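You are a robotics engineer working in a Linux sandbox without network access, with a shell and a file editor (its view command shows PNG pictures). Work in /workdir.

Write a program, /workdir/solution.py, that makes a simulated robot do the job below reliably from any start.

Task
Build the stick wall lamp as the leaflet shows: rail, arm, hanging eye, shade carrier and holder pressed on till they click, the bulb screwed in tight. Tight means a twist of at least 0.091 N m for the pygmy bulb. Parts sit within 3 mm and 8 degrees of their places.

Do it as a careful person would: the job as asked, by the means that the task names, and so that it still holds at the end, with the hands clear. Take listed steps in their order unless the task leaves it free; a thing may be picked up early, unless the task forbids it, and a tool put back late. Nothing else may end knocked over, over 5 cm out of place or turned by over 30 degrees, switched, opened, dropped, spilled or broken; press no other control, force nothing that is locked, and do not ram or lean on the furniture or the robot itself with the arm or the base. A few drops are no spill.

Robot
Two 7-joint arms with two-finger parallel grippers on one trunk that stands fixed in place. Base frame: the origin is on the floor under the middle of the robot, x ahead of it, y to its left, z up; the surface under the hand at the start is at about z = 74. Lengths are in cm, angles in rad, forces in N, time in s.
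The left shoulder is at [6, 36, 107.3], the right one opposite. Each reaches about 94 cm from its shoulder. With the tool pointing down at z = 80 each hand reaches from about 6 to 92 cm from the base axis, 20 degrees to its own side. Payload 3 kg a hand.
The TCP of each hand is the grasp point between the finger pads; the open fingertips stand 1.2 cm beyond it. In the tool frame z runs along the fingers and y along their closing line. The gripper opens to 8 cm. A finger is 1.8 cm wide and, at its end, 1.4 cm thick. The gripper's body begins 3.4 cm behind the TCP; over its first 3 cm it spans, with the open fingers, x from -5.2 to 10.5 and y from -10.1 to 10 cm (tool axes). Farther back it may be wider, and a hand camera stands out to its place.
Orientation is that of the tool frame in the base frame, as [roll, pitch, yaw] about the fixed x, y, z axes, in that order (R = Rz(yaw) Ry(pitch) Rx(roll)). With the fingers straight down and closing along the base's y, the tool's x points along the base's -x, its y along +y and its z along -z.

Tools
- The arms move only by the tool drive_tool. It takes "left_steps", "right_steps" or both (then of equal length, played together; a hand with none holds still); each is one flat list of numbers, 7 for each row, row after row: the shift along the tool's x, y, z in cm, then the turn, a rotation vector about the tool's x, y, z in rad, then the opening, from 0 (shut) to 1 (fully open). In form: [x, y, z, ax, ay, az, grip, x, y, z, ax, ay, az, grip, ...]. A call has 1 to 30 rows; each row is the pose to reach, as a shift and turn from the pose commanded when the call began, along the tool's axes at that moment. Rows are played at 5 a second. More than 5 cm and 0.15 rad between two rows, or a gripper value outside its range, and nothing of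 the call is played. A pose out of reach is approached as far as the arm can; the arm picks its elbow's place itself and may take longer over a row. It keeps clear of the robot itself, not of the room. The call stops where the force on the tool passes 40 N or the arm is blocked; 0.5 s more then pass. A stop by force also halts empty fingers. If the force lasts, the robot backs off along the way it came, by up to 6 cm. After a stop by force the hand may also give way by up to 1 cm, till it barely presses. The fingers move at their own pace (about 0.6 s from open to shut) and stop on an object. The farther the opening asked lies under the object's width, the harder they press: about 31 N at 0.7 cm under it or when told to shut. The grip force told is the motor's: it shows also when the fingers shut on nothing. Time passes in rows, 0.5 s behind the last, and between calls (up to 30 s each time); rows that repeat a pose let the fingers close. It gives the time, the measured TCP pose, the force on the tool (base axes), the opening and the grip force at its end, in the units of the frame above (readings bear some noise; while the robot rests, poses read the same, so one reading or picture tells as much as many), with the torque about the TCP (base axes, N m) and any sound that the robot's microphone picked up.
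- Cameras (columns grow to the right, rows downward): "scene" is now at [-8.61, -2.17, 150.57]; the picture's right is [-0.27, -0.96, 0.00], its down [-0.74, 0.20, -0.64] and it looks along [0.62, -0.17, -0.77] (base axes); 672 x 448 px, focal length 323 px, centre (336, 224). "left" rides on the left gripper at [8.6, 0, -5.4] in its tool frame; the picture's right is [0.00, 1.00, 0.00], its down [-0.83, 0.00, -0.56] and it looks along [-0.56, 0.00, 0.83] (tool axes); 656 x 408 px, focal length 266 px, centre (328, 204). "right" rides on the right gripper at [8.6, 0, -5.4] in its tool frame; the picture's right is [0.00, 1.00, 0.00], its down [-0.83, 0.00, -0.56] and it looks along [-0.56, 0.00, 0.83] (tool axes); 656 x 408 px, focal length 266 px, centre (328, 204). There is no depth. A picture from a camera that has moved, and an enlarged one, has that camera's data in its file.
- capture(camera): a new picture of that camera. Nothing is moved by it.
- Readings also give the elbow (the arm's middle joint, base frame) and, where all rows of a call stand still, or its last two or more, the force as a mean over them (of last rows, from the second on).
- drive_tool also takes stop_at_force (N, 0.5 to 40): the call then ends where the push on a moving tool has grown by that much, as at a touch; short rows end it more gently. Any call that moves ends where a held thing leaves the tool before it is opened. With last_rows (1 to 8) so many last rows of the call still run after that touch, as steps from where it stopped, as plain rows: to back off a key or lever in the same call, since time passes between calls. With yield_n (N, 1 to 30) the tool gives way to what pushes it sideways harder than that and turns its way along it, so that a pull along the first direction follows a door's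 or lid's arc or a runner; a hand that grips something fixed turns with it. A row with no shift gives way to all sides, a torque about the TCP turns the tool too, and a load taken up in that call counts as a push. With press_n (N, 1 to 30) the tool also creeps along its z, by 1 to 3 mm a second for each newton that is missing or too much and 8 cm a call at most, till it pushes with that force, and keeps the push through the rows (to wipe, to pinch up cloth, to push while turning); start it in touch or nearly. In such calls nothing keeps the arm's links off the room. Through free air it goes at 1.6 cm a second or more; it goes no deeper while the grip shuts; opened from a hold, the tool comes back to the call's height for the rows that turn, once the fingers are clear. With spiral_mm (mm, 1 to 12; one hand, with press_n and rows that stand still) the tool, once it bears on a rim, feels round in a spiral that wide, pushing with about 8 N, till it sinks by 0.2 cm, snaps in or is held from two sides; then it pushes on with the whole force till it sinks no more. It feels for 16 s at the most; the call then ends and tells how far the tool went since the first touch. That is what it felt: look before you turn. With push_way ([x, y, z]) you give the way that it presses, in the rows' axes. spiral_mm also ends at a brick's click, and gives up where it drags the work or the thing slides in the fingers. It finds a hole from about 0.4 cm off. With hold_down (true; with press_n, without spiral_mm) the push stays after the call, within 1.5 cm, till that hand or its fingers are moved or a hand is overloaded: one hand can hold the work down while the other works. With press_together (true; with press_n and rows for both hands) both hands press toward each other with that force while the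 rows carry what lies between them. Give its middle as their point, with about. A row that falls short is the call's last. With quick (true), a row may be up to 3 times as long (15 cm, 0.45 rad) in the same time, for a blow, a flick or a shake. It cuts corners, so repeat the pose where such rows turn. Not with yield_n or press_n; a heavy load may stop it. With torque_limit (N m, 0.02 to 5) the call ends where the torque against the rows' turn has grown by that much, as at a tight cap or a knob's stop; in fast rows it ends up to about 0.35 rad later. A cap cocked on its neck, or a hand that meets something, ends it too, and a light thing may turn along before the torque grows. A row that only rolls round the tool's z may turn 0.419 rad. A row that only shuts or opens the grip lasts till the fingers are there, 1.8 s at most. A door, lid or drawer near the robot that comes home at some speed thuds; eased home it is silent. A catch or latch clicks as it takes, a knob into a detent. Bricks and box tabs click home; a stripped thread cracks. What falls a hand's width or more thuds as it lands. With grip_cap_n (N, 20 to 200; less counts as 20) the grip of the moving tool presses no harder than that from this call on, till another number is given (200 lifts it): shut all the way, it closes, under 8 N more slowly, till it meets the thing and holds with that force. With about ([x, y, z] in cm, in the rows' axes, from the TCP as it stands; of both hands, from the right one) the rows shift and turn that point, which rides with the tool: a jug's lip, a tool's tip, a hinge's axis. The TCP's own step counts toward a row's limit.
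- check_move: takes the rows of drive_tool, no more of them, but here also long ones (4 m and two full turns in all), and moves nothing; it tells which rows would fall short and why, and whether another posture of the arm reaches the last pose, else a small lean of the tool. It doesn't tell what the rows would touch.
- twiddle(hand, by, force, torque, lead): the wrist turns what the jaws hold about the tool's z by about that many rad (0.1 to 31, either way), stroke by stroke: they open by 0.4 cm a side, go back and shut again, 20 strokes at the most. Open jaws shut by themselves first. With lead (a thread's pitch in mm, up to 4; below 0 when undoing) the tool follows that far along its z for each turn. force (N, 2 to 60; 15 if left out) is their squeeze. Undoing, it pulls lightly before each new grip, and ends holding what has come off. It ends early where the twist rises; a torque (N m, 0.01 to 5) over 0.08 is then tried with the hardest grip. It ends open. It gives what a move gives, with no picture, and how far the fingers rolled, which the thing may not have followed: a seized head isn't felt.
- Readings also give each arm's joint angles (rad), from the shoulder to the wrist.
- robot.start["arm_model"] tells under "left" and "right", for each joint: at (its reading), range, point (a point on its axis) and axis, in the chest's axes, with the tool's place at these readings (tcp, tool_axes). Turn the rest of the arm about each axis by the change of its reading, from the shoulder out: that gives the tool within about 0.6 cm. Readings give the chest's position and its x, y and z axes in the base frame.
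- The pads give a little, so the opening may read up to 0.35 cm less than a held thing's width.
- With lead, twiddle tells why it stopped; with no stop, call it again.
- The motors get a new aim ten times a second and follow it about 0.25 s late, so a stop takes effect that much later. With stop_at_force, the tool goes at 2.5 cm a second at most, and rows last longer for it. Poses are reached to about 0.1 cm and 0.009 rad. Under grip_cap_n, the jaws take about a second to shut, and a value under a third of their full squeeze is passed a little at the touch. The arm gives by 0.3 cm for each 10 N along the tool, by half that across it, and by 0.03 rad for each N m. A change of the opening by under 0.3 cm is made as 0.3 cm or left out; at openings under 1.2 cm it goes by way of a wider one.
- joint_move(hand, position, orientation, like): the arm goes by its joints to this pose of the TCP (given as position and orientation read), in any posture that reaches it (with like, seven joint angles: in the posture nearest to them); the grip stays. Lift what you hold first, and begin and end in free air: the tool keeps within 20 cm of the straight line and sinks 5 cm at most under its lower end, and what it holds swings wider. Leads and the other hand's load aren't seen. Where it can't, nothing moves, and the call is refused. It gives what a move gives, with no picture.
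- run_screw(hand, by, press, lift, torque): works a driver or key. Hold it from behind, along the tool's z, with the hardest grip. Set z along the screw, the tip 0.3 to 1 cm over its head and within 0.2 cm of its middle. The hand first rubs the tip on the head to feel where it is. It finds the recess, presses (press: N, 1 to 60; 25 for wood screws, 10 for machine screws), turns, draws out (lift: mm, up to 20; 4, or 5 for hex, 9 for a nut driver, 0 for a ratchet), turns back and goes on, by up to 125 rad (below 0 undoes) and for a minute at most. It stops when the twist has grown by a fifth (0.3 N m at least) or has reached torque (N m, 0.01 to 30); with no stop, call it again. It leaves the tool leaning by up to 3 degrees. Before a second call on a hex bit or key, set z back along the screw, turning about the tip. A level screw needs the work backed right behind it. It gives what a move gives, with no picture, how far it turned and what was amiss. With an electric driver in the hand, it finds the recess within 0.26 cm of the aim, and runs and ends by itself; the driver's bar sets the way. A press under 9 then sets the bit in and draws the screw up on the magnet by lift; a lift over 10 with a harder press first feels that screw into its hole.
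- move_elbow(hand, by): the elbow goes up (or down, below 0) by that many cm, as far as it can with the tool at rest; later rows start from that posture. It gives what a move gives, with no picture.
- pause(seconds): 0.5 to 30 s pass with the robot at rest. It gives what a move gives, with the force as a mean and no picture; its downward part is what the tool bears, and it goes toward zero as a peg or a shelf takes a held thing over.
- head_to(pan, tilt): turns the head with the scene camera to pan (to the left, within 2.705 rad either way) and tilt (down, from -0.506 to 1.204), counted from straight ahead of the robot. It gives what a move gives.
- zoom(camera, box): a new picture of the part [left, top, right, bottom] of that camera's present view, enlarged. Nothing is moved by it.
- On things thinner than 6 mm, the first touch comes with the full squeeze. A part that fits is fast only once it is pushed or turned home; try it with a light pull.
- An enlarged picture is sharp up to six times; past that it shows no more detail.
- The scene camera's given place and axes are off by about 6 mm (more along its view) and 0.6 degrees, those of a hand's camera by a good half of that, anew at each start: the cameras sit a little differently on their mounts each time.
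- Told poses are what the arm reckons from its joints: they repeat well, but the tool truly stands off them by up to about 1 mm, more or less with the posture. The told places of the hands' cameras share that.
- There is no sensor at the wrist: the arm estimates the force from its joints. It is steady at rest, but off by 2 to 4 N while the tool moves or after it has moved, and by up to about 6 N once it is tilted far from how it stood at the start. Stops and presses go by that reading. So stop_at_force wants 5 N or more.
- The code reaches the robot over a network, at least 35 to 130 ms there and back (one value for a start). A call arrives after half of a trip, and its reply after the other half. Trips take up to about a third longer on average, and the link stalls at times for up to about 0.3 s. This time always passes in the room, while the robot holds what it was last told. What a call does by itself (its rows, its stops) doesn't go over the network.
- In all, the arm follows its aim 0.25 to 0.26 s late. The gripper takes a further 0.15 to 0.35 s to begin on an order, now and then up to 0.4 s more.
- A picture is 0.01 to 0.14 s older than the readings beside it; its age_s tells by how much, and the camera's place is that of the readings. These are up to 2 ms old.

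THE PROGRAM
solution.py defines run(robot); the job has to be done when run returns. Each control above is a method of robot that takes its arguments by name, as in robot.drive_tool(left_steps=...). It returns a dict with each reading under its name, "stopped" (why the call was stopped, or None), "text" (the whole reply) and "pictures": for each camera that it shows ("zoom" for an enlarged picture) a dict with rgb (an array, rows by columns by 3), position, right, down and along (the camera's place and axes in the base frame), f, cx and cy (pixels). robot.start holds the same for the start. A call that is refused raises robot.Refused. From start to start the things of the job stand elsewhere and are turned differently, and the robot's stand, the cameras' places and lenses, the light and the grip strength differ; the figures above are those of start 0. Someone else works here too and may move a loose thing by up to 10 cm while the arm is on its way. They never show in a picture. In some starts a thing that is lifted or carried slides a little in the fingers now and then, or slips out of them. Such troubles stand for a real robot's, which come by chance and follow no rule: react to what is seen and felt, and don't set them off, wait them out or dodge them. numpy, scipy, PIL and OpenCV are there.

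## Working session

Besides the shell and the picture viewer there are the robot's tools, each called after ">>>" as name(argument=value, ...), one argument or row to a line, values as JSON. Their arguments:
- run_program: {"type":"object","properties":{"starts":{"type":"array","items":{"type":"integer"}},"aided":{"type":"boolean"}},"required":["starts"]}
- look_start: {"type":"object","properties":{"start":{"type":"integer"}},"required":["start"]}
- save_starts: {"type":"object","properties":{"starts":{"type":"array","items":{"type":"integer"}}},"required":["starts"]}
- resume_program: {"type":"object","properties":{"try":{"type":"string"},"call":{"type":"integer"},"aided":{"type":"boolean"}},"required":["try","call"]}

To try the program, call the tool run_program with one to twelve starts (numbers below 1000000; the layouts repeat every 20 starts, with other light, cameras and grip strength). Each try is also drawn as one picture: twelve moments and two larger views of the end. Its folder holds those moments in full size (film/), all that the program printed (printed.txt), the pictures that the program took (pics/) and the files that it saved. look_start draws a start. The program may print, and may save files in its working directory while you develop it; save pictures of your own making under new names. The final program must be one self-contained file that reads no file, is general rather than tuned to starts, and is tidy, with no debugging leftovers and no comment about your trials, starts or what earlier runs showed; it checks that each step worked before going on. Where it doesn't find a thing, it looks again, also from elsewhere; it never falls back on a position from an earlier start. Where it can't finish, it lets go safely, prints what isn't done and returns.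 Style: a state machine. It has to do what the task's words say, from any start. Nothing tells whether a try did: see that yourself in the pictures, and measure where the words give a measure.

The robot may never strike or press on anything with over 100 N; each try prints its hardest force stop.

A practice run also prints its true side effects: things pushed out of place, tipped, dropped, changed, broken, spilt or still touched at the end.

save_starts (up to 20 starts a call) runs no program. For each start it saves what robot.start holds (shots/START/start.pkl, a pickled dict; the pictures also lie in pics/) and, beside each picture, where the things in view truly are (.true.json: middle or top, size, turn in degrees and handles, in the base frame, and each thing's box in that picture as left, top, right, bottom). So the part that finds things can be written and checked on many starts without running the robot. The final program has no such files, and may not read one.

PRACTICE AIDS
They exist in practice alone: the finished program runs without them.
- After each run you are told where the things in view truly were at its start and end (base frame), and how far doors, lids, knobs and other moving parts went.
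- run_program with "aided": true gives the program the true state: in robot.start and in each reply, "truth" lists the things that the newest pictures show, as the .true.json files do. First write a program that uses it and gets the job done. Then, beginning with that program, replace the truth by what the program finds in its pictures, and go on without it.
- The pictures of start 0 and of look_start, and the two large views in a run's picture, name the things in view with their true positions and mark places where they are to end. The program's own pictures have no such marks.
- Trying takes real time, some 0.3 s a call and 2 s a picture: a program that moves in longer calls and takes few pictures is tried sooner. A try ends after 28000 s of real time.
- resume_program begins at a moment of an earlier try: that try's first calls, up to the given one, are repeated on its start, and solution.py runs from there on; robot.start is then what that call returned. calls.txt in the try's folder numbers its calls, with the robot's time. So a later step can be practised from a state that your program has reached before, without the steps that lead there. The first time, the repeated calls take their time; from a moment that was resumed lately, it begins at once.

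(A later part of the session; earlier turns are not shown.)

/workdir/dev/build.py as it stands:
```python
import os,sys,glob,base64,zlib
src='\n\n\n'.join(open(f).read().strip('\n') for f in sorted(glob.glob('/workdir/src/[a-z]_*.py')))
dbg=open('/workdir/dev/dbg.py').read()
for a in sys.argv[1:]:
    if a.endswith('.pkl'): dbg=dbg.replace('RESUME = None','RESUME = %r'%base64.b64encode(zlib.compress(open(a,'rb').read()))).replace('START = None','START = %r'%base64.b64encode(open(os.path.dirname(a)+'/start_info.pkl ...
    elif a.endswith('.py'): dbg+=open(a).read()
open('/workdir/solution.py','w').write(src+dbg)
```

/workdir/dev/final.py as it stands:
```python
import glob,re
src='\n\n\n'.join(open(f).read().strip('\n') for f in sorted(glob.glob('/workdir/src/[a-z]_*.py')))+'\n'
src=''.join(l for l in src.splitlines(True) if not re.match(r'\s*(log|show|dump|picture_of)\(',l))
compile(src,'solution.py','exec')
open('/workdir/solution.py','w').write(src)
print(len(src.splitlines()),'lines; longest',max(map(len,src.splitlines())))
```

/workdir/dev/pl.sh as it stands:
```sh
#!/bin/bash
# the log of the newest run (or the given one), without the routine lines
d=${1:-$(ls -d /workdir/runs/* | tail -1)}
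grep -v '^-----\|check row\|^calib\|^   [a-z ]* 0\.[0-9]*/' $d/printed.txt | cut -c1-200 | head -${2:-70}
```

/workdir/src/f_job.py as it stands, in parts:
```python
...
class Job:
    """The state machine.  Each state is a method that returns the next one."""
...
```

```bash
cd /workdir && for s in 81 84 87 90 94 97; do echo "## $s"; grep -n "closer\|TEST\|^drag" runs/062_start$s/printed.txt | cut -c1-150; ls runs/062_start$s/st_*drag.pkl; done
```

```text
## 81
55:  closer [-18.574   7.511   0.004   0.001  -0.001  -0.   ] 0.78/182
57:TEST drag
58:drag [-16.575   7.51    7.648  -2.221   2.221   0.   ] [0.  4.5 0. ] [-16.515   7.562   7.699  -2.217   2.224   0.001] [-1.3, 0.2, 1.2]
59:dragged [-16.552  12.043   6.915  -2.217   2.224   0.001] [-1.9, 0.4, 0.5]
73:  closer [-18.545   7.505  -0.022  -0.     -0.001  -0.003] 0.70/182
121:  closer [-28.419  -4.375  -0.018  -0.001   0.007   0.116] 0.72/161
123:TEST drag
136:  closer [-28.433  -4.361  -0.049   0.004   0.005   0.119] 0.67/150
197:  closer [29.941 -7.364  3.021  0.428 -2.303 -1.521] 0.40/143
199:  closer [29.929 -7.322  3.055 -0.931 -1.841 -0.784] 0.42/142
202:  closer [29.94  -7.353  2.98  -1.933  0.946  1.209] 0.42/143
206:TEST drag
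207:drag [29.273 -6.118  4.618 -2.902  1.202  0.   ] [4.5 1.5 0. ] [29.261 -6.133  4.194 -2.9    1.207 -0.004] [-0.6, -0.2, 3.6]
208:dragged [33.747 -4.598  3.582  2.899 -1.203 -0.001] [-0.3, 0.5, 1.0]
216:  closer [32.958 -6.354  0.589 -1.296 -0.557 -0.179] 0.44/158
218:  closer [32.95  -6.375  0.637 -1.448  0.161  0.664] 0.44/155
runs/062_start81/st_184_1_drag.pkl
runs/062_start81/st_490_4_drag.pkl
runs/062_start81/st_976_7_drag.pkl
## 84
44:  closer [-19.147  -7.691   0.863  -0.009  -0.001   0.   ] 0.62/338
46:TEST drag
47:drag [-23.747  -7.688   3.013   0.      3.142   0.   ] [0.  4.5 0. ] [-23.713  -7.676   3.095   0.002  -3.141   0.002] [-1.4, -0.6, 0.1]
48:dragged [-23.693  -3.174   2.12    0.004  -3.139   0.004] [-0.8, -0.1, 0.1]
63:  closer [-19.231  -7.201   0.478  -1.146  -0.018   0.041] 0.58/310
83:  closer [-3.843 -9.34   0.527 -1.548 -0.028  0.026] 0.69/293
121:  closer [-16.638   6.53    0.237   1.415  -0.005  -0.006] 0.61/319
123:TEST levelled 12
149:  closer [-16.852   6.78    0.277   1.576   0.053   0.047] 0.65/315
264:  closer [ 3.559 -0.199  0.593 -0.005 -0.009  0.644] 0.60/135
266:TEST no drag found
278:  closer [ 0.016 -9.007 -0.022  0.003  0.006 -2.672] 0.63/136
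runs/062_start84/st_154_0_drag.pkl
## 87
57:  closer [-9.894  4.579  0.625  0.003 -0.002 -0.002] 0.66/236
59:TEST drag
60:drag [-9.176  4.574  8.271 -2.221  2.221  0.   ] [0. 6. 0.] [-9.167  4.614  8.137 -2.217  2.22  -0.   ] [-0.8, 0.0, 1.3]
61:dragged [-9.237 10.588  6.532 -2.217  2.22  -0.   ] [-1.3, -1.1, 0.1]
75:  closer [-10.191   4.915   0.852  -1.585   0.045  -0.056] 0.68/339
174:  closer [-12.697   2.187   0.713   0.801   1.266   1.117] 0.29/116
182:  closer [-6.839  2.208  0.729 -0.485 -0.012 -2.878] 0.33/58
207:  closer [-6.38   2.061  0.351 -0.196  0.077 -2.158] 0.32/58
218:  closer [-12.584   2.202   0.769   0.602   1.365   0.863] 0.28/109
241:  closer [-8.208  0.999  1.167 -1.079 -1.428 -1.549] 0.29/93
244:  closer [-6.422  5.333  3.799  2.121  0.535  0.388] 0.27/43
273:  closer [-10.717   2.367  -0.269  -1.788  -0.108  -2.54 ] 0.39/38
293:TEST no drag found
303:  closer [-7.916  1.269  1.093 -0.115 -0.542 -2.709] 0.27/117
306:  closer [-3.253  0.891  1.29   0.482 -1.347 -2.122] 0.27/63
334:  closer [-11.347   2.304   0.026   0.73    1.024   1.23 ] 0.31/72
336:  closer [-8.564  1.932  0.758  0.391  0.254  2.856] 0.31/115
363:  closer [-6.704  2.431  8.004  2.631 -1.608 -0.041] 0.30/75
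366:  closer [-12.709   2.253   0.771   0.244   1.397   0.452] 0.29/118
388:  closer [-8.318  1.396  0.713 -0.278  0.275  0.22 ] 0.31/115
391:  closer [-3.325  0.84   1.15   0.613 -1.393 -2.25 ] 0.27/61
414:  closer [-7.146  2.607  6.573  2.834  1.181 -0.231] 0.30/98
417:  closer [-6.59   2.214  0.486  0.106  0.205  0.753] 0.31/62
440:  closer [-3.564  0.916  1.293  0.492 -1.279 -2.187] 0.27/68
467:  closer [-11.356   2.32    0.044  -0.075   1.184   0.064] 0.32/65
469:  closer [-11.131   2.359   0.365   0.095   1.196   0.255] 0.32/100
471:  closer [-3.148  0.796  0.602 -0.409 -1.069 -1.04 ] 0.30/54
runs/062_start87/st_1619_7_drag.pkl
runs/062_start87/st_186_1_drag.pkl
## 90
95:  closer [14.869 -5.923 -0.009 -0.001  0.003 -1.57 ] 0.78/540
97:TEST drag
98:drag [14.873 -5.926  2.435 -1.202  2.902  0.   ] [-3.  -4.5  0. ] [14.896 -5.886  3.936  1.204 -2.901  0.001] [0.0, 0.3, 0.2]
99:dragged [ 11.829 -10.351   3.473  -1.204   2.901   0.001] [0.8, 0.3, 0.5]
109:  closer [14.187 -6.988  0.006  0.003  0.     0.012] 0.78/540
139:  closer [15.567  4.071 -0.022 -0.     0.002 -1.573] 0.67/230
141:TEST drag
152:  closer [15.56   4.045  0.022 -0.004  0.    -1.554] 0.64/230
181:  closer [29.439 -7.513 -0.02   0.008  0.01   2.124] 0.64/119
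183:TEST drag
193:  closer [29.458 -7.532 -0.073 -0.013 -0.013 -2.378] 0.61/118
runs/062_start90/st_315_5_drag.pkl
runs/062_start90/st_559_6_drag.pkl
runs/062_start90/st_870_7_drag.pkl
## 94
57:  closer [-14.64    6.128   0.057   0.003  -0.     -0.001] 0.76/225
59:TEST drag
60:dragged [-16.241   6.107   4.238   3.141  -0.001  -0.004] [-0.1, -1.2, 1.0]
74:  closer [-14.591   6.124   0.115   0.004   0.002   0.003] 0.75/234
103:  closer [-18.549   0.5    -0.04    0.     -0.      0.008] 0.79/179
105:TEST drag
106:dragged [-18.537   0.545   6.227   3.14   -0.005  -0.   ] [0.0, -1.0, 2.3]
119:  closer [-18.527   0.518  -0.015   0.002  -0.001  -0.001] 0.81/182
200:  closer [26.213 -6.609  0.035 -0.006  0.001 -1.302] 0.61/135
202:TEST drag
203:drag [26.231 -6.591  7.665  2.902  1.202 -0.   ] [-1.5  6.   0. ] [26.235 -6.54   7.607  2.902  1.199  0.003] [-2.3, -1.2, 1.5]
204:dragged [24.696 -0.693  6.675  2.9    1.198  0.004] [-0.2, -0.5, 0.9]
212:  closer [26.249 -7.269  0.649 -0.195 -1.727 -1.907] 0.53/161
runs/062_start94/st_188_1_drag.pkl
runs/062_start94/st_427_2_drag.pkl
runs/062_start94/st_827_7_drag.pkl
## 97
44:  closer [-17.71   -5.236   0.959  -3.115  -0.004  -0.001] 0.73/301
46:TEST drag
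47:drag [-13.11   -5.211   2.175   2.221   2.221  -0.   ] [ 9.  -1.5  0. ] [-13.052  -5.203   2.134   2.226   2.216  -0.001] [0.4, 0.5, 2.1]
48:dragged [-4.26  -6.596  1.202 -2.224 -2.214  0.002] [1.2, 5.4, 7.9]
63:  closer [-16.624  -5.275   0.998  -3.139  -0.      0.001] 0.78/289
110:  closer [-18.549   7.472   0.079  -0.001  -0.001  -0.004] 0.72/187
112:TEST drag
113:drag [-16.757   7.47    7.725  -2.221   2.221   0.   ] [0.  4.5 0. ] [-16.742   7.581   7.631   2.221  -2.221  -0.004] [1.3, -0.2, 1.2]
114:dragged [-16.692  11.992   6.741   2.221  -2.221  -0.004] [-1.1, 0.6, 0.8]
128:  closer [-18.546   7.505  -0.023   0.003  -0.001   0.004] 0.72/183
208:  closer [ 7.669 -2.883  0.546 -0.007 -0.001 -0.006] 0.57/534
210:TEST drag
211:drag [ 7.668 -2.879  2.994  0.     3.142  0.   ] [ 0. -6.  0.] [ 7.624 -2.862  4.356 -0.001  3.14  -0.008] [-0.4, -0.1, 1.8]
214:dragged [ 7.682 -8.841  3.311 -0.001  3.138 -0.004] [0.0, -0.2, 1.2]
224:  closer [ 7.655 -3.669  0.52   0.003 -0.893  3.008] 0.52/538
runs/062_start97/st_152_0_drag.pkl
runs/062_start97/st_450_1_drag.pkl
runs/062_start97/st_814_5_drag.pkl
```

```bash
cd /workdir && cat > dev/x16.py <<'E'

_hunt0 = Job.hunt
def _hunt(self):
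    _hunt0(self); print('STOP after hunt'); return None
Job.hunt = _hunt
E
python3 dev/build.py runs/062_start97/st_152_0_drag.pkl dev/x16.py
```

```text
(no output)
```

>>> resume_program(
  try="062_start97",
  call=152,
  aided=true,
)

```text
start 97: the program ran to its end; ended at 434 s after 109 calls; force stops 0; side effects: none; picture: runs/064_start97/film.png
truly, at the start (base frame, cm): slatted back plate middle [46.8, -3.2, 76.6], turned -91.0 degrees; triangle brace middle [45.7, 15.3, 79.1], turned -91.0 degrees; triangle brace middle [52.7, 15.2, 79.1], turned -91.0 degrees; drum shade middle [49.7, -32.8, 81.6], turned -91.0 degrees; notched rail middle [36.7, 17.5, 77.2], turned -91.0 degrees; forked arm middle [51.4, 25.7, 81.8], turned -91.0 degrees; hanging eye middle [40.9, 28.1, 76.5], turned -91.0 degrees; shade carrier middle [36.9, -22.0, 77.2], turned -91.0 degrees; ribbed bulb holder middle [48.9, -22.2, 78.1], turned -91.0 degrees; pygmy bulb middle [36.7, -32.5, 79.1], turned -91.0 degrees; stick wall lamp leaflet middle [77.7, -3.4, 87.3], turned -88.0 degrees; green craft board middle [44.8, -3.2, 76.1], turned -91.0 degrees
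truly, at the end (base frame, cm): slatted back plate middle [46.8, -3.2, 76.6], turned -91.0 degrees; triangle brace middle [45.7, 15.3, 79.1], turned -91.0 degrees; triangle brace middle [52.7, 15.2, 79.1], turned -91.0 degrees; drum shade middle [49.7, -32.8, 81.6], turned -91.0 degrees; notched rail middle [39.4, 11.0, 76.4], turned -91.0 degrees; forked arm middle [51.4, 25.7, 81.8], turned -91.0 degrees; hanging eye middle [40.9, 28.1, 76.5], turned -91.0 degrees; shade carrier middle [36.9, -22.0, 77.2], turned -91.0 degrees; ribbed bulb holder middle [48.9, -22.3, 78.1], turned -91.0 degrees; pygmy bulb middle [36.7, -32.5, 79.1], turned -91.0 degrees; green craft board middle [44.8, -3.2, 76.1], turned -91.0 degrees
01 -0.008  0.001] 1.3901987693219546
calib right 4 [44.771 -3.183 76.006  0.001 -0.001 -1.592] [-0.057 -0.451  0.53   0.005 -0.009 -0.005] 1.519277971275404
search: lamp [-0.009  1.992  0.022  0.    -0.001 -0.001] 0.55
   shade carrier 0.70/370 [0.001 0.002 0.    0.    0.    0.   ]
   brace 0.70/244 [-0.002 -0.002 -0.002  0.     0.     0.   ]
   holder 0.63/242 [-0.003 -0.     0.002  0.     0.    -0.003]
   hanging eye 0.66/86 [ 0.009 -0.002  0.022  0.     0.    -0.018]
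   bulb 0.60/128 [-0.002  0.005 -0.004  0.     0.    -0.063]
   brace 0.72/206 [-0.004  0.001  0.008  0.     0.    -0.001]
   arm 0.53/219 [ 0.001 -0.    -0.019  0.     0.     0.009]
   shade 0.48/970 [-0.014  0.015 -0.011  0.     0.    -0.008]
===== rail 354.1
hunt rail [-8.768 -6.697 -0.478] [[-13.2, -5.6, 0.0], [-8.8, -6.7, -0.0], [-18.8, -6.8, 0.0], [-7.6, -6.8, 0.0], [-17.2, -1.2, 0.0], [-9.2, -1.2, 0.6]]
  spot [-13.2  -5.6   0. ] 4 (array([-14.07 ,  -5.7  ,   0.952,  -3.092,  -0.004,   0.   ]), '0.74/157')
  closer [-14.08   -5.704   0.951  -3.097  -0.004  -0.   ] 0.83/256
STOP after hunt
--------------------------------------------------------------------------------------------------------------------------------------------------------------------------------------------------------------------------------------------------------------------------------------------------------------------------------------------------------------------------------------------------------------------------------------------------------------------------------------------------------------------------------------------------------------------------------------------------------------------------------------------------------------------------------------------------------------------------------------------------------------------------------------------------------------------------------------------------------------------------------------------------------------------------------------------------------------------------------------------------------------------------------------------------------------------------------------------------------------------------------------------------------------------------------------------------------------------------------------------------------------------------------------------------------------------------------------------------------------------------------------------------------------------------------------------------------
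real time 166 cpu 40
```

```bash
cd /workdir && dev/pl.sh; python3 dev/build.py runs/062_start90/st_315_5_drag.pkl dev/x16.py
```

```text
drag [-13.11   -5.211   2.175   2.221   2.221  -0.   ] [ 9.  -1.5  0. ] [-13.152  -5.206   2.134   2.222   2.219  -0.003] [0.3, -0.8, 2.1]
dragged [-4.168 -6.684  1.212  2.22   2.221 -0.004] [-0.9, 2.7, 3.7]
search: lamp [-0.009  1.992  0.022  0.    -0.001 -0.001] 0.55
===== rail 354.1
hunt rail [-8.768 -6.697 -0.478] [[-13.2, -5.6, 0.0], [-8.8, -6.7, -0.0], [-18.8, -6.8, 0.0], [-7.6, -6.8, 0.0], [-17.2, -1.2, 0.0], [-9.2, -1.2, 0.6]]
  spot [-13.2  -5.6   0. ] 4 (array([-14.07 ,  -5.7  ,   0.952,  -3.092,  -0.004,   0.   ]), '0.74/157')
  closer [-14.08   -5.704   0.951  -3.097  -0.004  -0.   ] 0.83/256
STOP after hunt
real time 166 cpu 40
```

>>> resume_program(
  try="062_start90",
  call=315,
  aided=true,
)

```text
start 90: the program ran to its end; ended at 613 s after 99 calls; force stops 0; side effects: none; picture: runs/065_start90/film.png
truly, at the start (base frame, cm): slatted back plate middle [51.4, 3.0, 76.6], turned -90.0 degrees; triangle brace middle [49.9, 21.5, 79.1], turned -90.0 degrees; triangle brace middle [56.9, 21.5, 79.1], turned -90.0 degrees; drum shade middle [54.9, -26.5, 81.6], turned -90.0 degrees; notched rail middle [40.9, 23.5, 77.2], turned -90.0 degrees; forked arm middle [55.4, 32.0, 81.8], turned -90.0 degrees; hanging eye middle [44.9, 34.2, 76.5], turned -90.0 degrees; shade carrier middle [41.9, -16.0, 77.2], turned -90.0 degrees; ribbed bulb holder middle [53.9, -16.0, 78.1], turned -90.0 degrees; pygmy bulb middle [41.9, -26.5, 79.1], turned -90.0 degrees; stick wall lamp leaflet middle [80.7, 10.0, 87.3], turned -101.0 degrees; green craft board middle [49.4, 3.0, 76.1], turned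 -90.0 degrees
truly, at the end (base frame, cm): slatted back plate middle [51.3, 2.8, 76.6], turned -90.0 degrees; triangle brace middle [50.1, 8.8, 79.7], turned -90.0 degrees; triangle brace middle [52.5, 8.8, 79.7], turned -90.0 degrees; drum shade middle [54.9, -26.5, 81.6], turned -90.0 degrees; notched rail middle [51.3, 4.1, 77.0], turned -90.0 degrees; forked arm middle [51.3, 6.8, 82.5], turned -90.0 degrees; hanging eye middle [51.3, 13.9, 77.1], turned -90.0 degrees; shade carrier middle [39.7, -9.5, 77.2], turned -90.0 degrees; ribbed bulb holder middle [53.9, -16.0, 78.1], turned -90.0 degrees; pygmy bulb middle [41.9, -26.5, 79.1], turned -90.0 degrees; green craft board middle [49.4, 3.0, 76.1], turned -90.0 degrees
drag [14.873 -5.926  3.848  0.     3.142  0.   ] [-3.  -4.5  0. ] [14.856 -5.866  3.956  0.004 -3.14  -0.001] [0.7, 0.6, 0.6]
dragged [ 12.049 -10.172   3.953  -0.006   3.137   0.011] [4.6, -3.1, 8.8]
calib left 4 [49.355  2.963 75.903  0.     0.002 -1.57 ] [ 0.299  0.115  0.147 -0.002 -0.001 -0.001] 0.7476374186658632
calib right 4 [49.399  2.983 75.945 -0.     0.001 -1.571] [0.082 0.126 0.241 0.005 0.006 0.004] 1.0397384696632204
search: lamp [ 0.156  1.939  0.005  0.001 -0.001  0.004] 0.54
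   holder 0.62/212 [-0.002 -0.002  0.002  0.     0.     0.011]
   bulb 0.63/128 [-0.001  0.004  0.003  0.     0.     0.094]
   shade 0.48/943 [-0.001  0.009  0.009  0.     0.    -0.005]
===== shade carrier 532.9
hunt shade carrier [ 12.049 -10.171   1.421] [[12.4, -10.0, 0.0], [16.0, -12.0, 0.0], [14.4, -6.4, 0.0], [8.8, -8.0, 0.0], [10.4, -13.6, 0.0]]
  spot [ 12.4 -10.    0. ] 4 (array([12.508, -9.72 ,  0.003,  0.001, -0.002,  1.567]), '0.79/271')
  closer [12.505 -9.723  0.     0.001  0.001 -1.574] 0.80/540
STOP after hunt
--------------------------------------------------------------------------------------------------------------------------------------------------------------------------------------------------------------------------------------------------------------------------------------------------------------------------------------------------------------------------------------------------------------------------------------------------------------------------------------------------------------------------------------------------------------------------------------------------------------------------------------------------------------------------------------------------------------------------------------------------------------------------------------------------------------------------------------------------------------------------------------------------------------------------------------------------------------------------------------------------------------------------------------------------------------------------------------------------------------------------------------------------------------------------------------------------------------------------------------------------------------------------------------------------------------------------------------------------------------------------------------------------------------------------------------------------------
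real time 128 cpu 45
```

```bash
cd /workdir && dev/pl.sh
```

```text
drag [14.873 -5.926  3.848  0.     3.142  0.   ] [-3.  -4.5  0. ] [14.856 -5.866  3.956  0.004 -3.14  -0.001] [0.7, 0.6, 0.6]
dragged [ 12.049 -10.172   3.953  -0.006   3.137   0.011] [4.6, -3.1, 8.8]
search: lamp [ 0.156  1.939  0.005  0.001 -0.001  0.004] 0.54
===== shade carrier 532.9
hunt shade carrier [ 12.049 -10.171   1.421] [[12.4, -10.0, 0.0], [16.0, -12.0, 0.0], [14.4, -6.4, 0.0], [8.8, -8.0, 0.0], [10.4, -13.6, 0.0]]
  spot [ 12.4 -10.    0. ] 4 (array([12.508, -9.72 ,  0.003,  0.001, -0.002,  1.567]), '0.79/271')
  closer [12.505 -9.723  0.     0.001  0.001 -1.574] 0.80/540
STOP after hunt
real time 128 cpu 45
```

```bash
cd /workdir && python3 dev/build.py runs/062_start83/st_559_7_approach.pkl
```

```text
(no output)
```

>>> resume_program(
  try="062_start83",
  call=559,
  aided=true,
)

```text
start 83: the program ran to its end; ended at 4538 s after 2216 calls; force stops 0; side effects: none; picture: runs/066_start83/film.png
truly, at the start (base frame, cm): slatted back plate middle [51.6, -8.2, 76.6], turned -94.0 degrees; triangle brace middle [51.4, 10.3, 79.1], turned -94.0 degrees; triangle brace middle [58.4, 9.9, 79.1], turned -94.0 degrees; drum shade middle [53.2, -37.9, 81.6], turned -94.0 degrees; notched rail middle [42.5, 12.9, 77.2], turned -94.0 degrees; forked arm middle [57.6, 20.5, 81.8], turned -94.0 degrees; hanging eye middle [47.2, 23.4, 76.5], turned -94.0 degrees; shade carrier middle [40.9, -26.5, 77.2], turned -94.0 degrees; ribbed bulb holder middle [52.9, -27.3, 78.1], turned -94.0 degrees; pygmy bulb middle [40.2, -37.0, 79.1], turned -94.0 degrees; green craft board middle [49.6, -8.1, 76.1], turned -94.0 degrees; stick wall lamp leaflet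 middle [82.9, -1.2, 87.3], turned -77.0 degrees
truly, at the end (base frame, cm): slatted back plate middle [52.1, -8.1, 76.6], turned -93.0 degrees; triangle brace middle [51.2, -2.1, 79.7], turned -93.0 degrees; triangle brace middle [54.1, -2.2, 80.0], turned -92.0 degrees; drum shade middle [53.2, -37.9, 81.6], turned -94.0 degrees; notched rail middle [52.2, -6.9, 77.0], turned -93.0 degrees; forked arm middle [52.3, -4.1, 82.5], turned -93.0 degrees; hanging eye middle [47.3, 23.3, 76.5], turned -94.0 degrees; shade carrier middle [52.3, -4.1, 88.5], turned -94.0 degrees; ribbed bulb holder middle [62.8, 3.2, 77.4], turned 162.0 degrees; pygmy bulb middle [52.3, -4.0, 92.0], turned -169.0 degrees; green craft board middle [49.7, -8.1, 76.1], turned -94.0 degrees
he bulb was not found
calib left 4 [49.551 -8.165 75.886  0.001  0.    -1.637] [-0.121  0.002  0.431  0.003 -0.001 -0.005] 1.1257145734276393
calib right 4 [49.675 -8.131 75.993  0.001  0.001 -1.64 ] [-0.107  0.141 -0.447 -0.008  0.006 -0.002] 1.3768171874050512
search: lamp [-0.106  2.456  0.003 -0.    -0.002  0.01 ] 0.48
   shade 0.49/910 [-0.002 -0.002  0.007  0.     0.     0.004]
===== bulb 4298.2
hunt bulb [-4.129  2.409 15.574] [[-4.1, 2.4, 15.6], [-11.6, 12.8, 0.0], [-14.4, 15.2, -1.9], [-8.8, 15.2, -1.9], [-15.6, 11.6, 0.0], [-8.4, 10.4, 0.0]]
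  spot [-4.129  2.422 15.597] 4 (array([-8.703, -0.161, 18.091, -1.965, -0.962, -2.099]), '0.25/77')
  spot [-11.6  12.8   0. ] 4 (array([-7.956, 13.413,  0.705,  0.153, -1.174,  0.351]), '0.22/81')
  spot [-14.4  15.2  -1.9] 4 None
  spot [-8.8 15.2 -1.9] 4 None
  spot [-15.6  11.6   0. ] 4 (array([-15.866,  12.429,   2.555,  -2.325,   0.386,  -2.055]), '0.21/77')
  spot [-8.4 10.4  0. ] 4 (array([-7.74 , 13.214,  1.206,  0.205, -1.33 ,  0.183]), '0.24/81')
Setback: the bulb was not found
Not done: bulb, shade
--------------------------------------------------------------------------------------------------------------------------------------------------------------------------------------------------------------------------------------------------------------------------------------------------------------------------------------------------------------------------------------------------------------------------------------------------------------------------------------------------------------------------------------------------------------------------------------------------------------------------------------------------------------------------------------------------------------------------------------------------------------------------------------------------------------------------------------------------------------------------------------------------------------------------------------------------------------------------------------------------------------------------------------------------------------------------------------------------------------------------------------------------------------------------------------------------------------------------------------------------------------------------------------------------------------------------------------------------------------------------------------------------------------------------------------------------------
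real time 3037 cpu 1004
```

```bash
cd /workdir && dev/pl.sh
```

```text
===== bulb 839.2
hunt bulb [29.374 -7.365 20.28 ] [[-51.2, -27.2, -1.9], [29.4, -7.4, 0.0], [-51.2, -27.2, -1.9], [-51.2, -27.2, -1.9], [-51.2, -27.2, -1.9], [-51.2, -27.2, -1.9]]
  spot [-51.2 -27.2  -1.9] 3 (array([-50.529, -30.566,  -0.831,  -0.207,  -0.033,  -0.599]), '0.16/52')
  spot [29.374 -7.365  0.   ] 4 (array([32.31 , -5.787,  0.227,  0.09 , -1.183,  0.814]), '0.25/60')
  spot [-51.2 -27.2  -1.9] 3 (array([-50.781, -29.944,  -1.891,   0.061,   0.239,   1.104]), '0.16/54')
  spot [-51.2 -27.2  -1.9] 3 (array([-50.558, -30.495,  -0.526,  -0.19 ,  -0.051,  -0.576]), '0.15/51')
  spot [-51.2 -27.2  -1.9] 3 (array([-53.226, -30.836,   0.653,  -1.836,   0.324,  -1.684]), '0.17/60')
  spot [-51.2 -27.2  -1.9] 3 (array([-50.63 , -30.581,  -1.019,  -0.127,   0.202,   1.8  ]), '0.16/53')
Setback: the bulb was not found
search: lamp [-0.107  2.455  0.01  -0.    -0.001  0.01 ] 0.48
===== bulb 1107.1
hunt bulb [29.374 -7.365 20.28 ] [[34.4, -5.6, 0.0], [29.4, -7.4, 0.0], [-11.6, 12.8, 0.0], [30.4, -6.0, 0.0], [38.0, -5.6, -1.9], [-14.4, 15.2, -1.9]]
  spot [34.4 -5.6  0. ] 4 (array([31.005, -6.223,  0.697,  1.73 ,  0.609,  2.107]), '0.47/80')
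  closer [31.018 -6.208  0.681 -1.497  0.676 -1.673] 0.47/160
  spot [29.374 -7.365  0.   ] 4 (array([32.233, -5.845,  0.253,  0.36 , -1.069,  0.375]), '0.26/62')
  spot [-11.6  12.8   0. ] 4 (array([-15.867,  12.401,   2.526,   2.343,  -0.204,   2.052]), '0.22/79')
  spot [30.4 -6.   0. ] 4 (array([32.287, -5.814,  0.564,  0.155, -1.207,  0.856]), '0.22/69')
  spot [38.  -5.6 -1.9] 4 None
  spot [-14.4  15.2  -1.9] 4 None
===== bulb 1375.6
plan right c3.1 lean 0.60 sw 1.08 w 2.45 at [ 0.2 -0.3  4.7] -> None 
sight [-0.055  0.008  0.237 -0.     0.    -0.   ] 0.73/14
at [ 0.061 -0.033 -0.048 -0.001  0.001  0.003] True 0.17607263765803682
gap 2.44 for 2.45
search: lamp [-0.105  2.457  0.007 -0.    -0.001  0.01 ] 0.49
===== bulb 1483.6
hunt bulb [23.975 -2.983  3.403] [[24.8, -2.8, 0.0], [-11.6, 12.8, 0.0], [28.8, -3.2, 0.0], [-14.4, 15.2, -1.9], [24.4, 1.2, 0.0]]
  spot [24.8 -2.8  0. ] 4 (array([24.044, -3.056,  0.007,  0.001,  0.012,  1.949]), '0.60/68')
  closer [24.038 -3.054 -0.004 -0.012  0.    -1.198] 0.61/136
===== bulb 1560.8
plan right c0.7 lean 0.01 sw 1.34 w 2.45 at [0.  0.  4.4] -> right c0.1 lean 0.00 sw 0.98 w 2.45 at [0.  0.  4.4] 
sight [ 0.001  0.02   0.004  0.    -0.     0.003] 0.65/18
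at [-0.062  0.062 -0.045  0.003 -0.    -0.004] False 3.1708686577597494
gap 2.44 for 2.45
measure: slid [ 0.224 -0.067  0.041  0.002 -0.189 -0.001] sup 0.54/26 lamp [-0.147  2.448 -0.014  0.002 -0.     0.002] sup 0.40/83
off [-0.074 -0.577  2.803 -0.188 -0.003  0.011]
measure: slid [-0.278  0.007 -0.003  0.001  0.207 -0.   ] sup 0.62/29 lamp [-0.108  2.434 -0.025  0.001  0.     0.003] sup 0.39/82
off [ 0.026  0.606  2.183  0.207  0.    -0.   ]
measure: slid [ 0.128 -0.011  0.026  0.002 -0.099  0.   ] sup 0.53/28 lamp [-0.093  2.431 -0.018  0.002 -0.001  0.001] sup 0.43/80
off [-0.093 -0.289  2.015 -0.098  0.005  0.003]
measure: slid [-0.153  0.027 -0.005  0.002  0.098  0.   ] sup 0.58/29 lamp [-0.117  2.443 -0.026  0.001 -0.001  0.003] sup 0.41/81
off [0.005 0.326 2.091 0.095 0.002 0.001]
measure: slid [ 0.269 -0.     0.048  0.006 -0.116 -0.   ] sup 0.54/28 lamp [-0.086  2.449 -0.014  0.002 -0.     0.002] sup 0.43/80
off [-0.001 -0.294  1.967 -0.113  0.006 -0.007]
in [ 0.044 -0.01  -0.203 -0.001 -0.001  0.002] [2.7, 1.2, 1.2] 5
inspect (array([ 0.309,  0.116, -0.835, -0.001,  0.002, -0.001]), '0.28/13') lamp [-0.124  2.433  0.003] 0.44
Setback: the bulb does not sit in its place
search: lamp [-0.111  2.454  0.011 -0.    -0.001  0.01 ] 0.48
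===== bulb 1699.0
hunt bulb [-4.129  2.409 15.574] [[-4.1, 2.4, 15.6], [-11.6, 12.8, 0.0], [-14.4, 15.2, -1.9], [-8.8, 15.2, -1.9], [-15.6, 11.6, 0.0], [-8.4, 10.4, 0.0]]
  spot [-4.132  2.419 15.606] 4 (array([-2.898,  3.912, 14.504,  0.3  , -0.476,  0.55 ]), '0.28/37')
  spot [-11.6  12.8   0. ] 4 (array([-8.121, 13.325,  0.879,  0.094, -1.16 ,  0.407]), '0.23/80')
  spot [-14.4  15.2  -1.9] 4 None
  spot [-8.8 15.2 -1.9] 4 None
  spot [-15.6  11.6   0. ] 4 (array([-15.669,  13.565,   2.921,   2.399,  -0.255,   1.729]), '0.21/76')
  spot [-8.4 10.4  0. ] 4 (array([-4.546,  9.909,  3.423,  1.054, -1.836,  0.945]), '0.23/49')
Setback: the bulb was not found
search: lamp [-0.106  2.46   0.005  0.    -0.002  0.01 ] 0.49
===== bulb 1991.6
hunt bulb [-4.129  2.409 15.574] [[-4.1, 2.4, 15.6], [-11.6, 12.8, 0.0], [-14.4, 15.2, -1.9], [-8.8, 15.2, -1.9], [-15.6, 11.6, 0.0], [-8.4, 10.4, 0.0]]
  spot [-4.13   2.419 15.599] 4 (array([-2.002,  3.35 , 15.561, -0.075, -0.785,  0.818]), '0.26/61')
  spot [-11.6  12.8   0. ] 4 (array([-7.601, 12.774,  2.341, -0.104, -1.7  ,  0.301]), '0.21/81')
  spot [-14.4  15.2  -1.9] 4 None
  spot [-8.8 15.2 -1.9] 4 None
  spot [-15.6  11.6   0. ] 4 (array([-15.874,  12.401,   2.55 ,  -2.324,   0.339,  -2.051]), '0.22/77')
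  spot [-8.4 10.4  0. ] 4 (array([-7.898, 13.273,  1.022,  0.332, -1.197,  0.049]), '0.25/82')
Setback: the bulb was not found
search: lamp [-0.109  2.46   0.01   0.    -0.001  0.011] 0.49
===== bulb 2275.9
hunt bulb [-4.129  2.409 15.574] [[-4.1, 2.4, 15.6], [-11.6, 12.8, 0.0], [-14.4, 15.2, -1.9], [-8.8, 15.2, -1.9], [-15.6, 11.6, 0.0], [-8.4, 10.4, 0.0]]
```

```bash
cd /workdir && for s in 81 84 90 92 94 97; do echo "## $s"; awk '/===== bulb/{f=1} /===== shade [0-9]/{f=0} f&&/^measure|^off/' runs/062_start$s/printed.txt | cut -c1-110; done; python3 dev/final.py && python3 dev/lint.py; cp solution.py dev/final_4.py
```

```text
## 81
measure: slid [-0.122 -0.08   0.155 -0.002  0.017 -0.   ] sup 0.57/30 lamp [ 0.086  1.793  0.056  0.003  0.001
off [-0.023  0.127  2.502 -0.008 -0.017 -0.007]
## 84
measure: slid [ 0.048 -0.025 -0.032  0.001  0.002 -0.   ] sup 0.65/29 lamp [-0.008  1.956  0.085  0.003 -0.002
off [-0.015 -0.034  2.613  0.001  0.001 -0.   ]
## 90
measure: slid [-0.004  0.022 -0.046 -0.002 -0.004  0.   ] sup 0.65/29 lamp [ 0.065  2.063  0.042 -0.    -0.   
off [-0.009 -0.057  2.651 -0.006 -0.005 -0.004]
## 92
measure: slid [ 0.088 -0.057 -0.062 -0.004 -0.036  0.   ] sup 0.58/29 lamp [ 0.193  2.064  0.045 -0.001 -0.   
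off [-0.118  0.059  2.662  0.006  0.035  0.005]
measure: slid [-0.055  0.001  0.017 -0.002  0.009 -0.   ] sup 0.60/29 lamp [ 0.207  2.053  0.036 -0.002 -0.001
off [-0.029 -0.037  2.027 -0.002 -0.005 -0.001]
## 94
measure: slid [-0.006  0.045  0.168 -0.008 -0.516  0.002] sup 0.59/26 lamp [-0.493  2.134  0.086 -0.002  0.001
off [-1.052 -2.047  3.018 -0.466  0.237 -0.002]
measure: slid [-0.025 -0.036  0.001 -0.007  0.032 -0.004] sup 0.64/30 lamp [-0.5    2.185  0.086  0.     0.001
off [-0.032  0.154  2.556  0.029 -0.015  0.001]
## 97
measure: slid [ 0.14  -0.013 -0.039  0.001 -0.022  0.   ] sup 0.64/30 lamp [-0.101  2.181  0.049  0.005 -0.005
off [-0.03  -0.041  2.716  0.021 -0.019 -0.   ]
2281 lines; longest 120
unused global _
undefined set()
```

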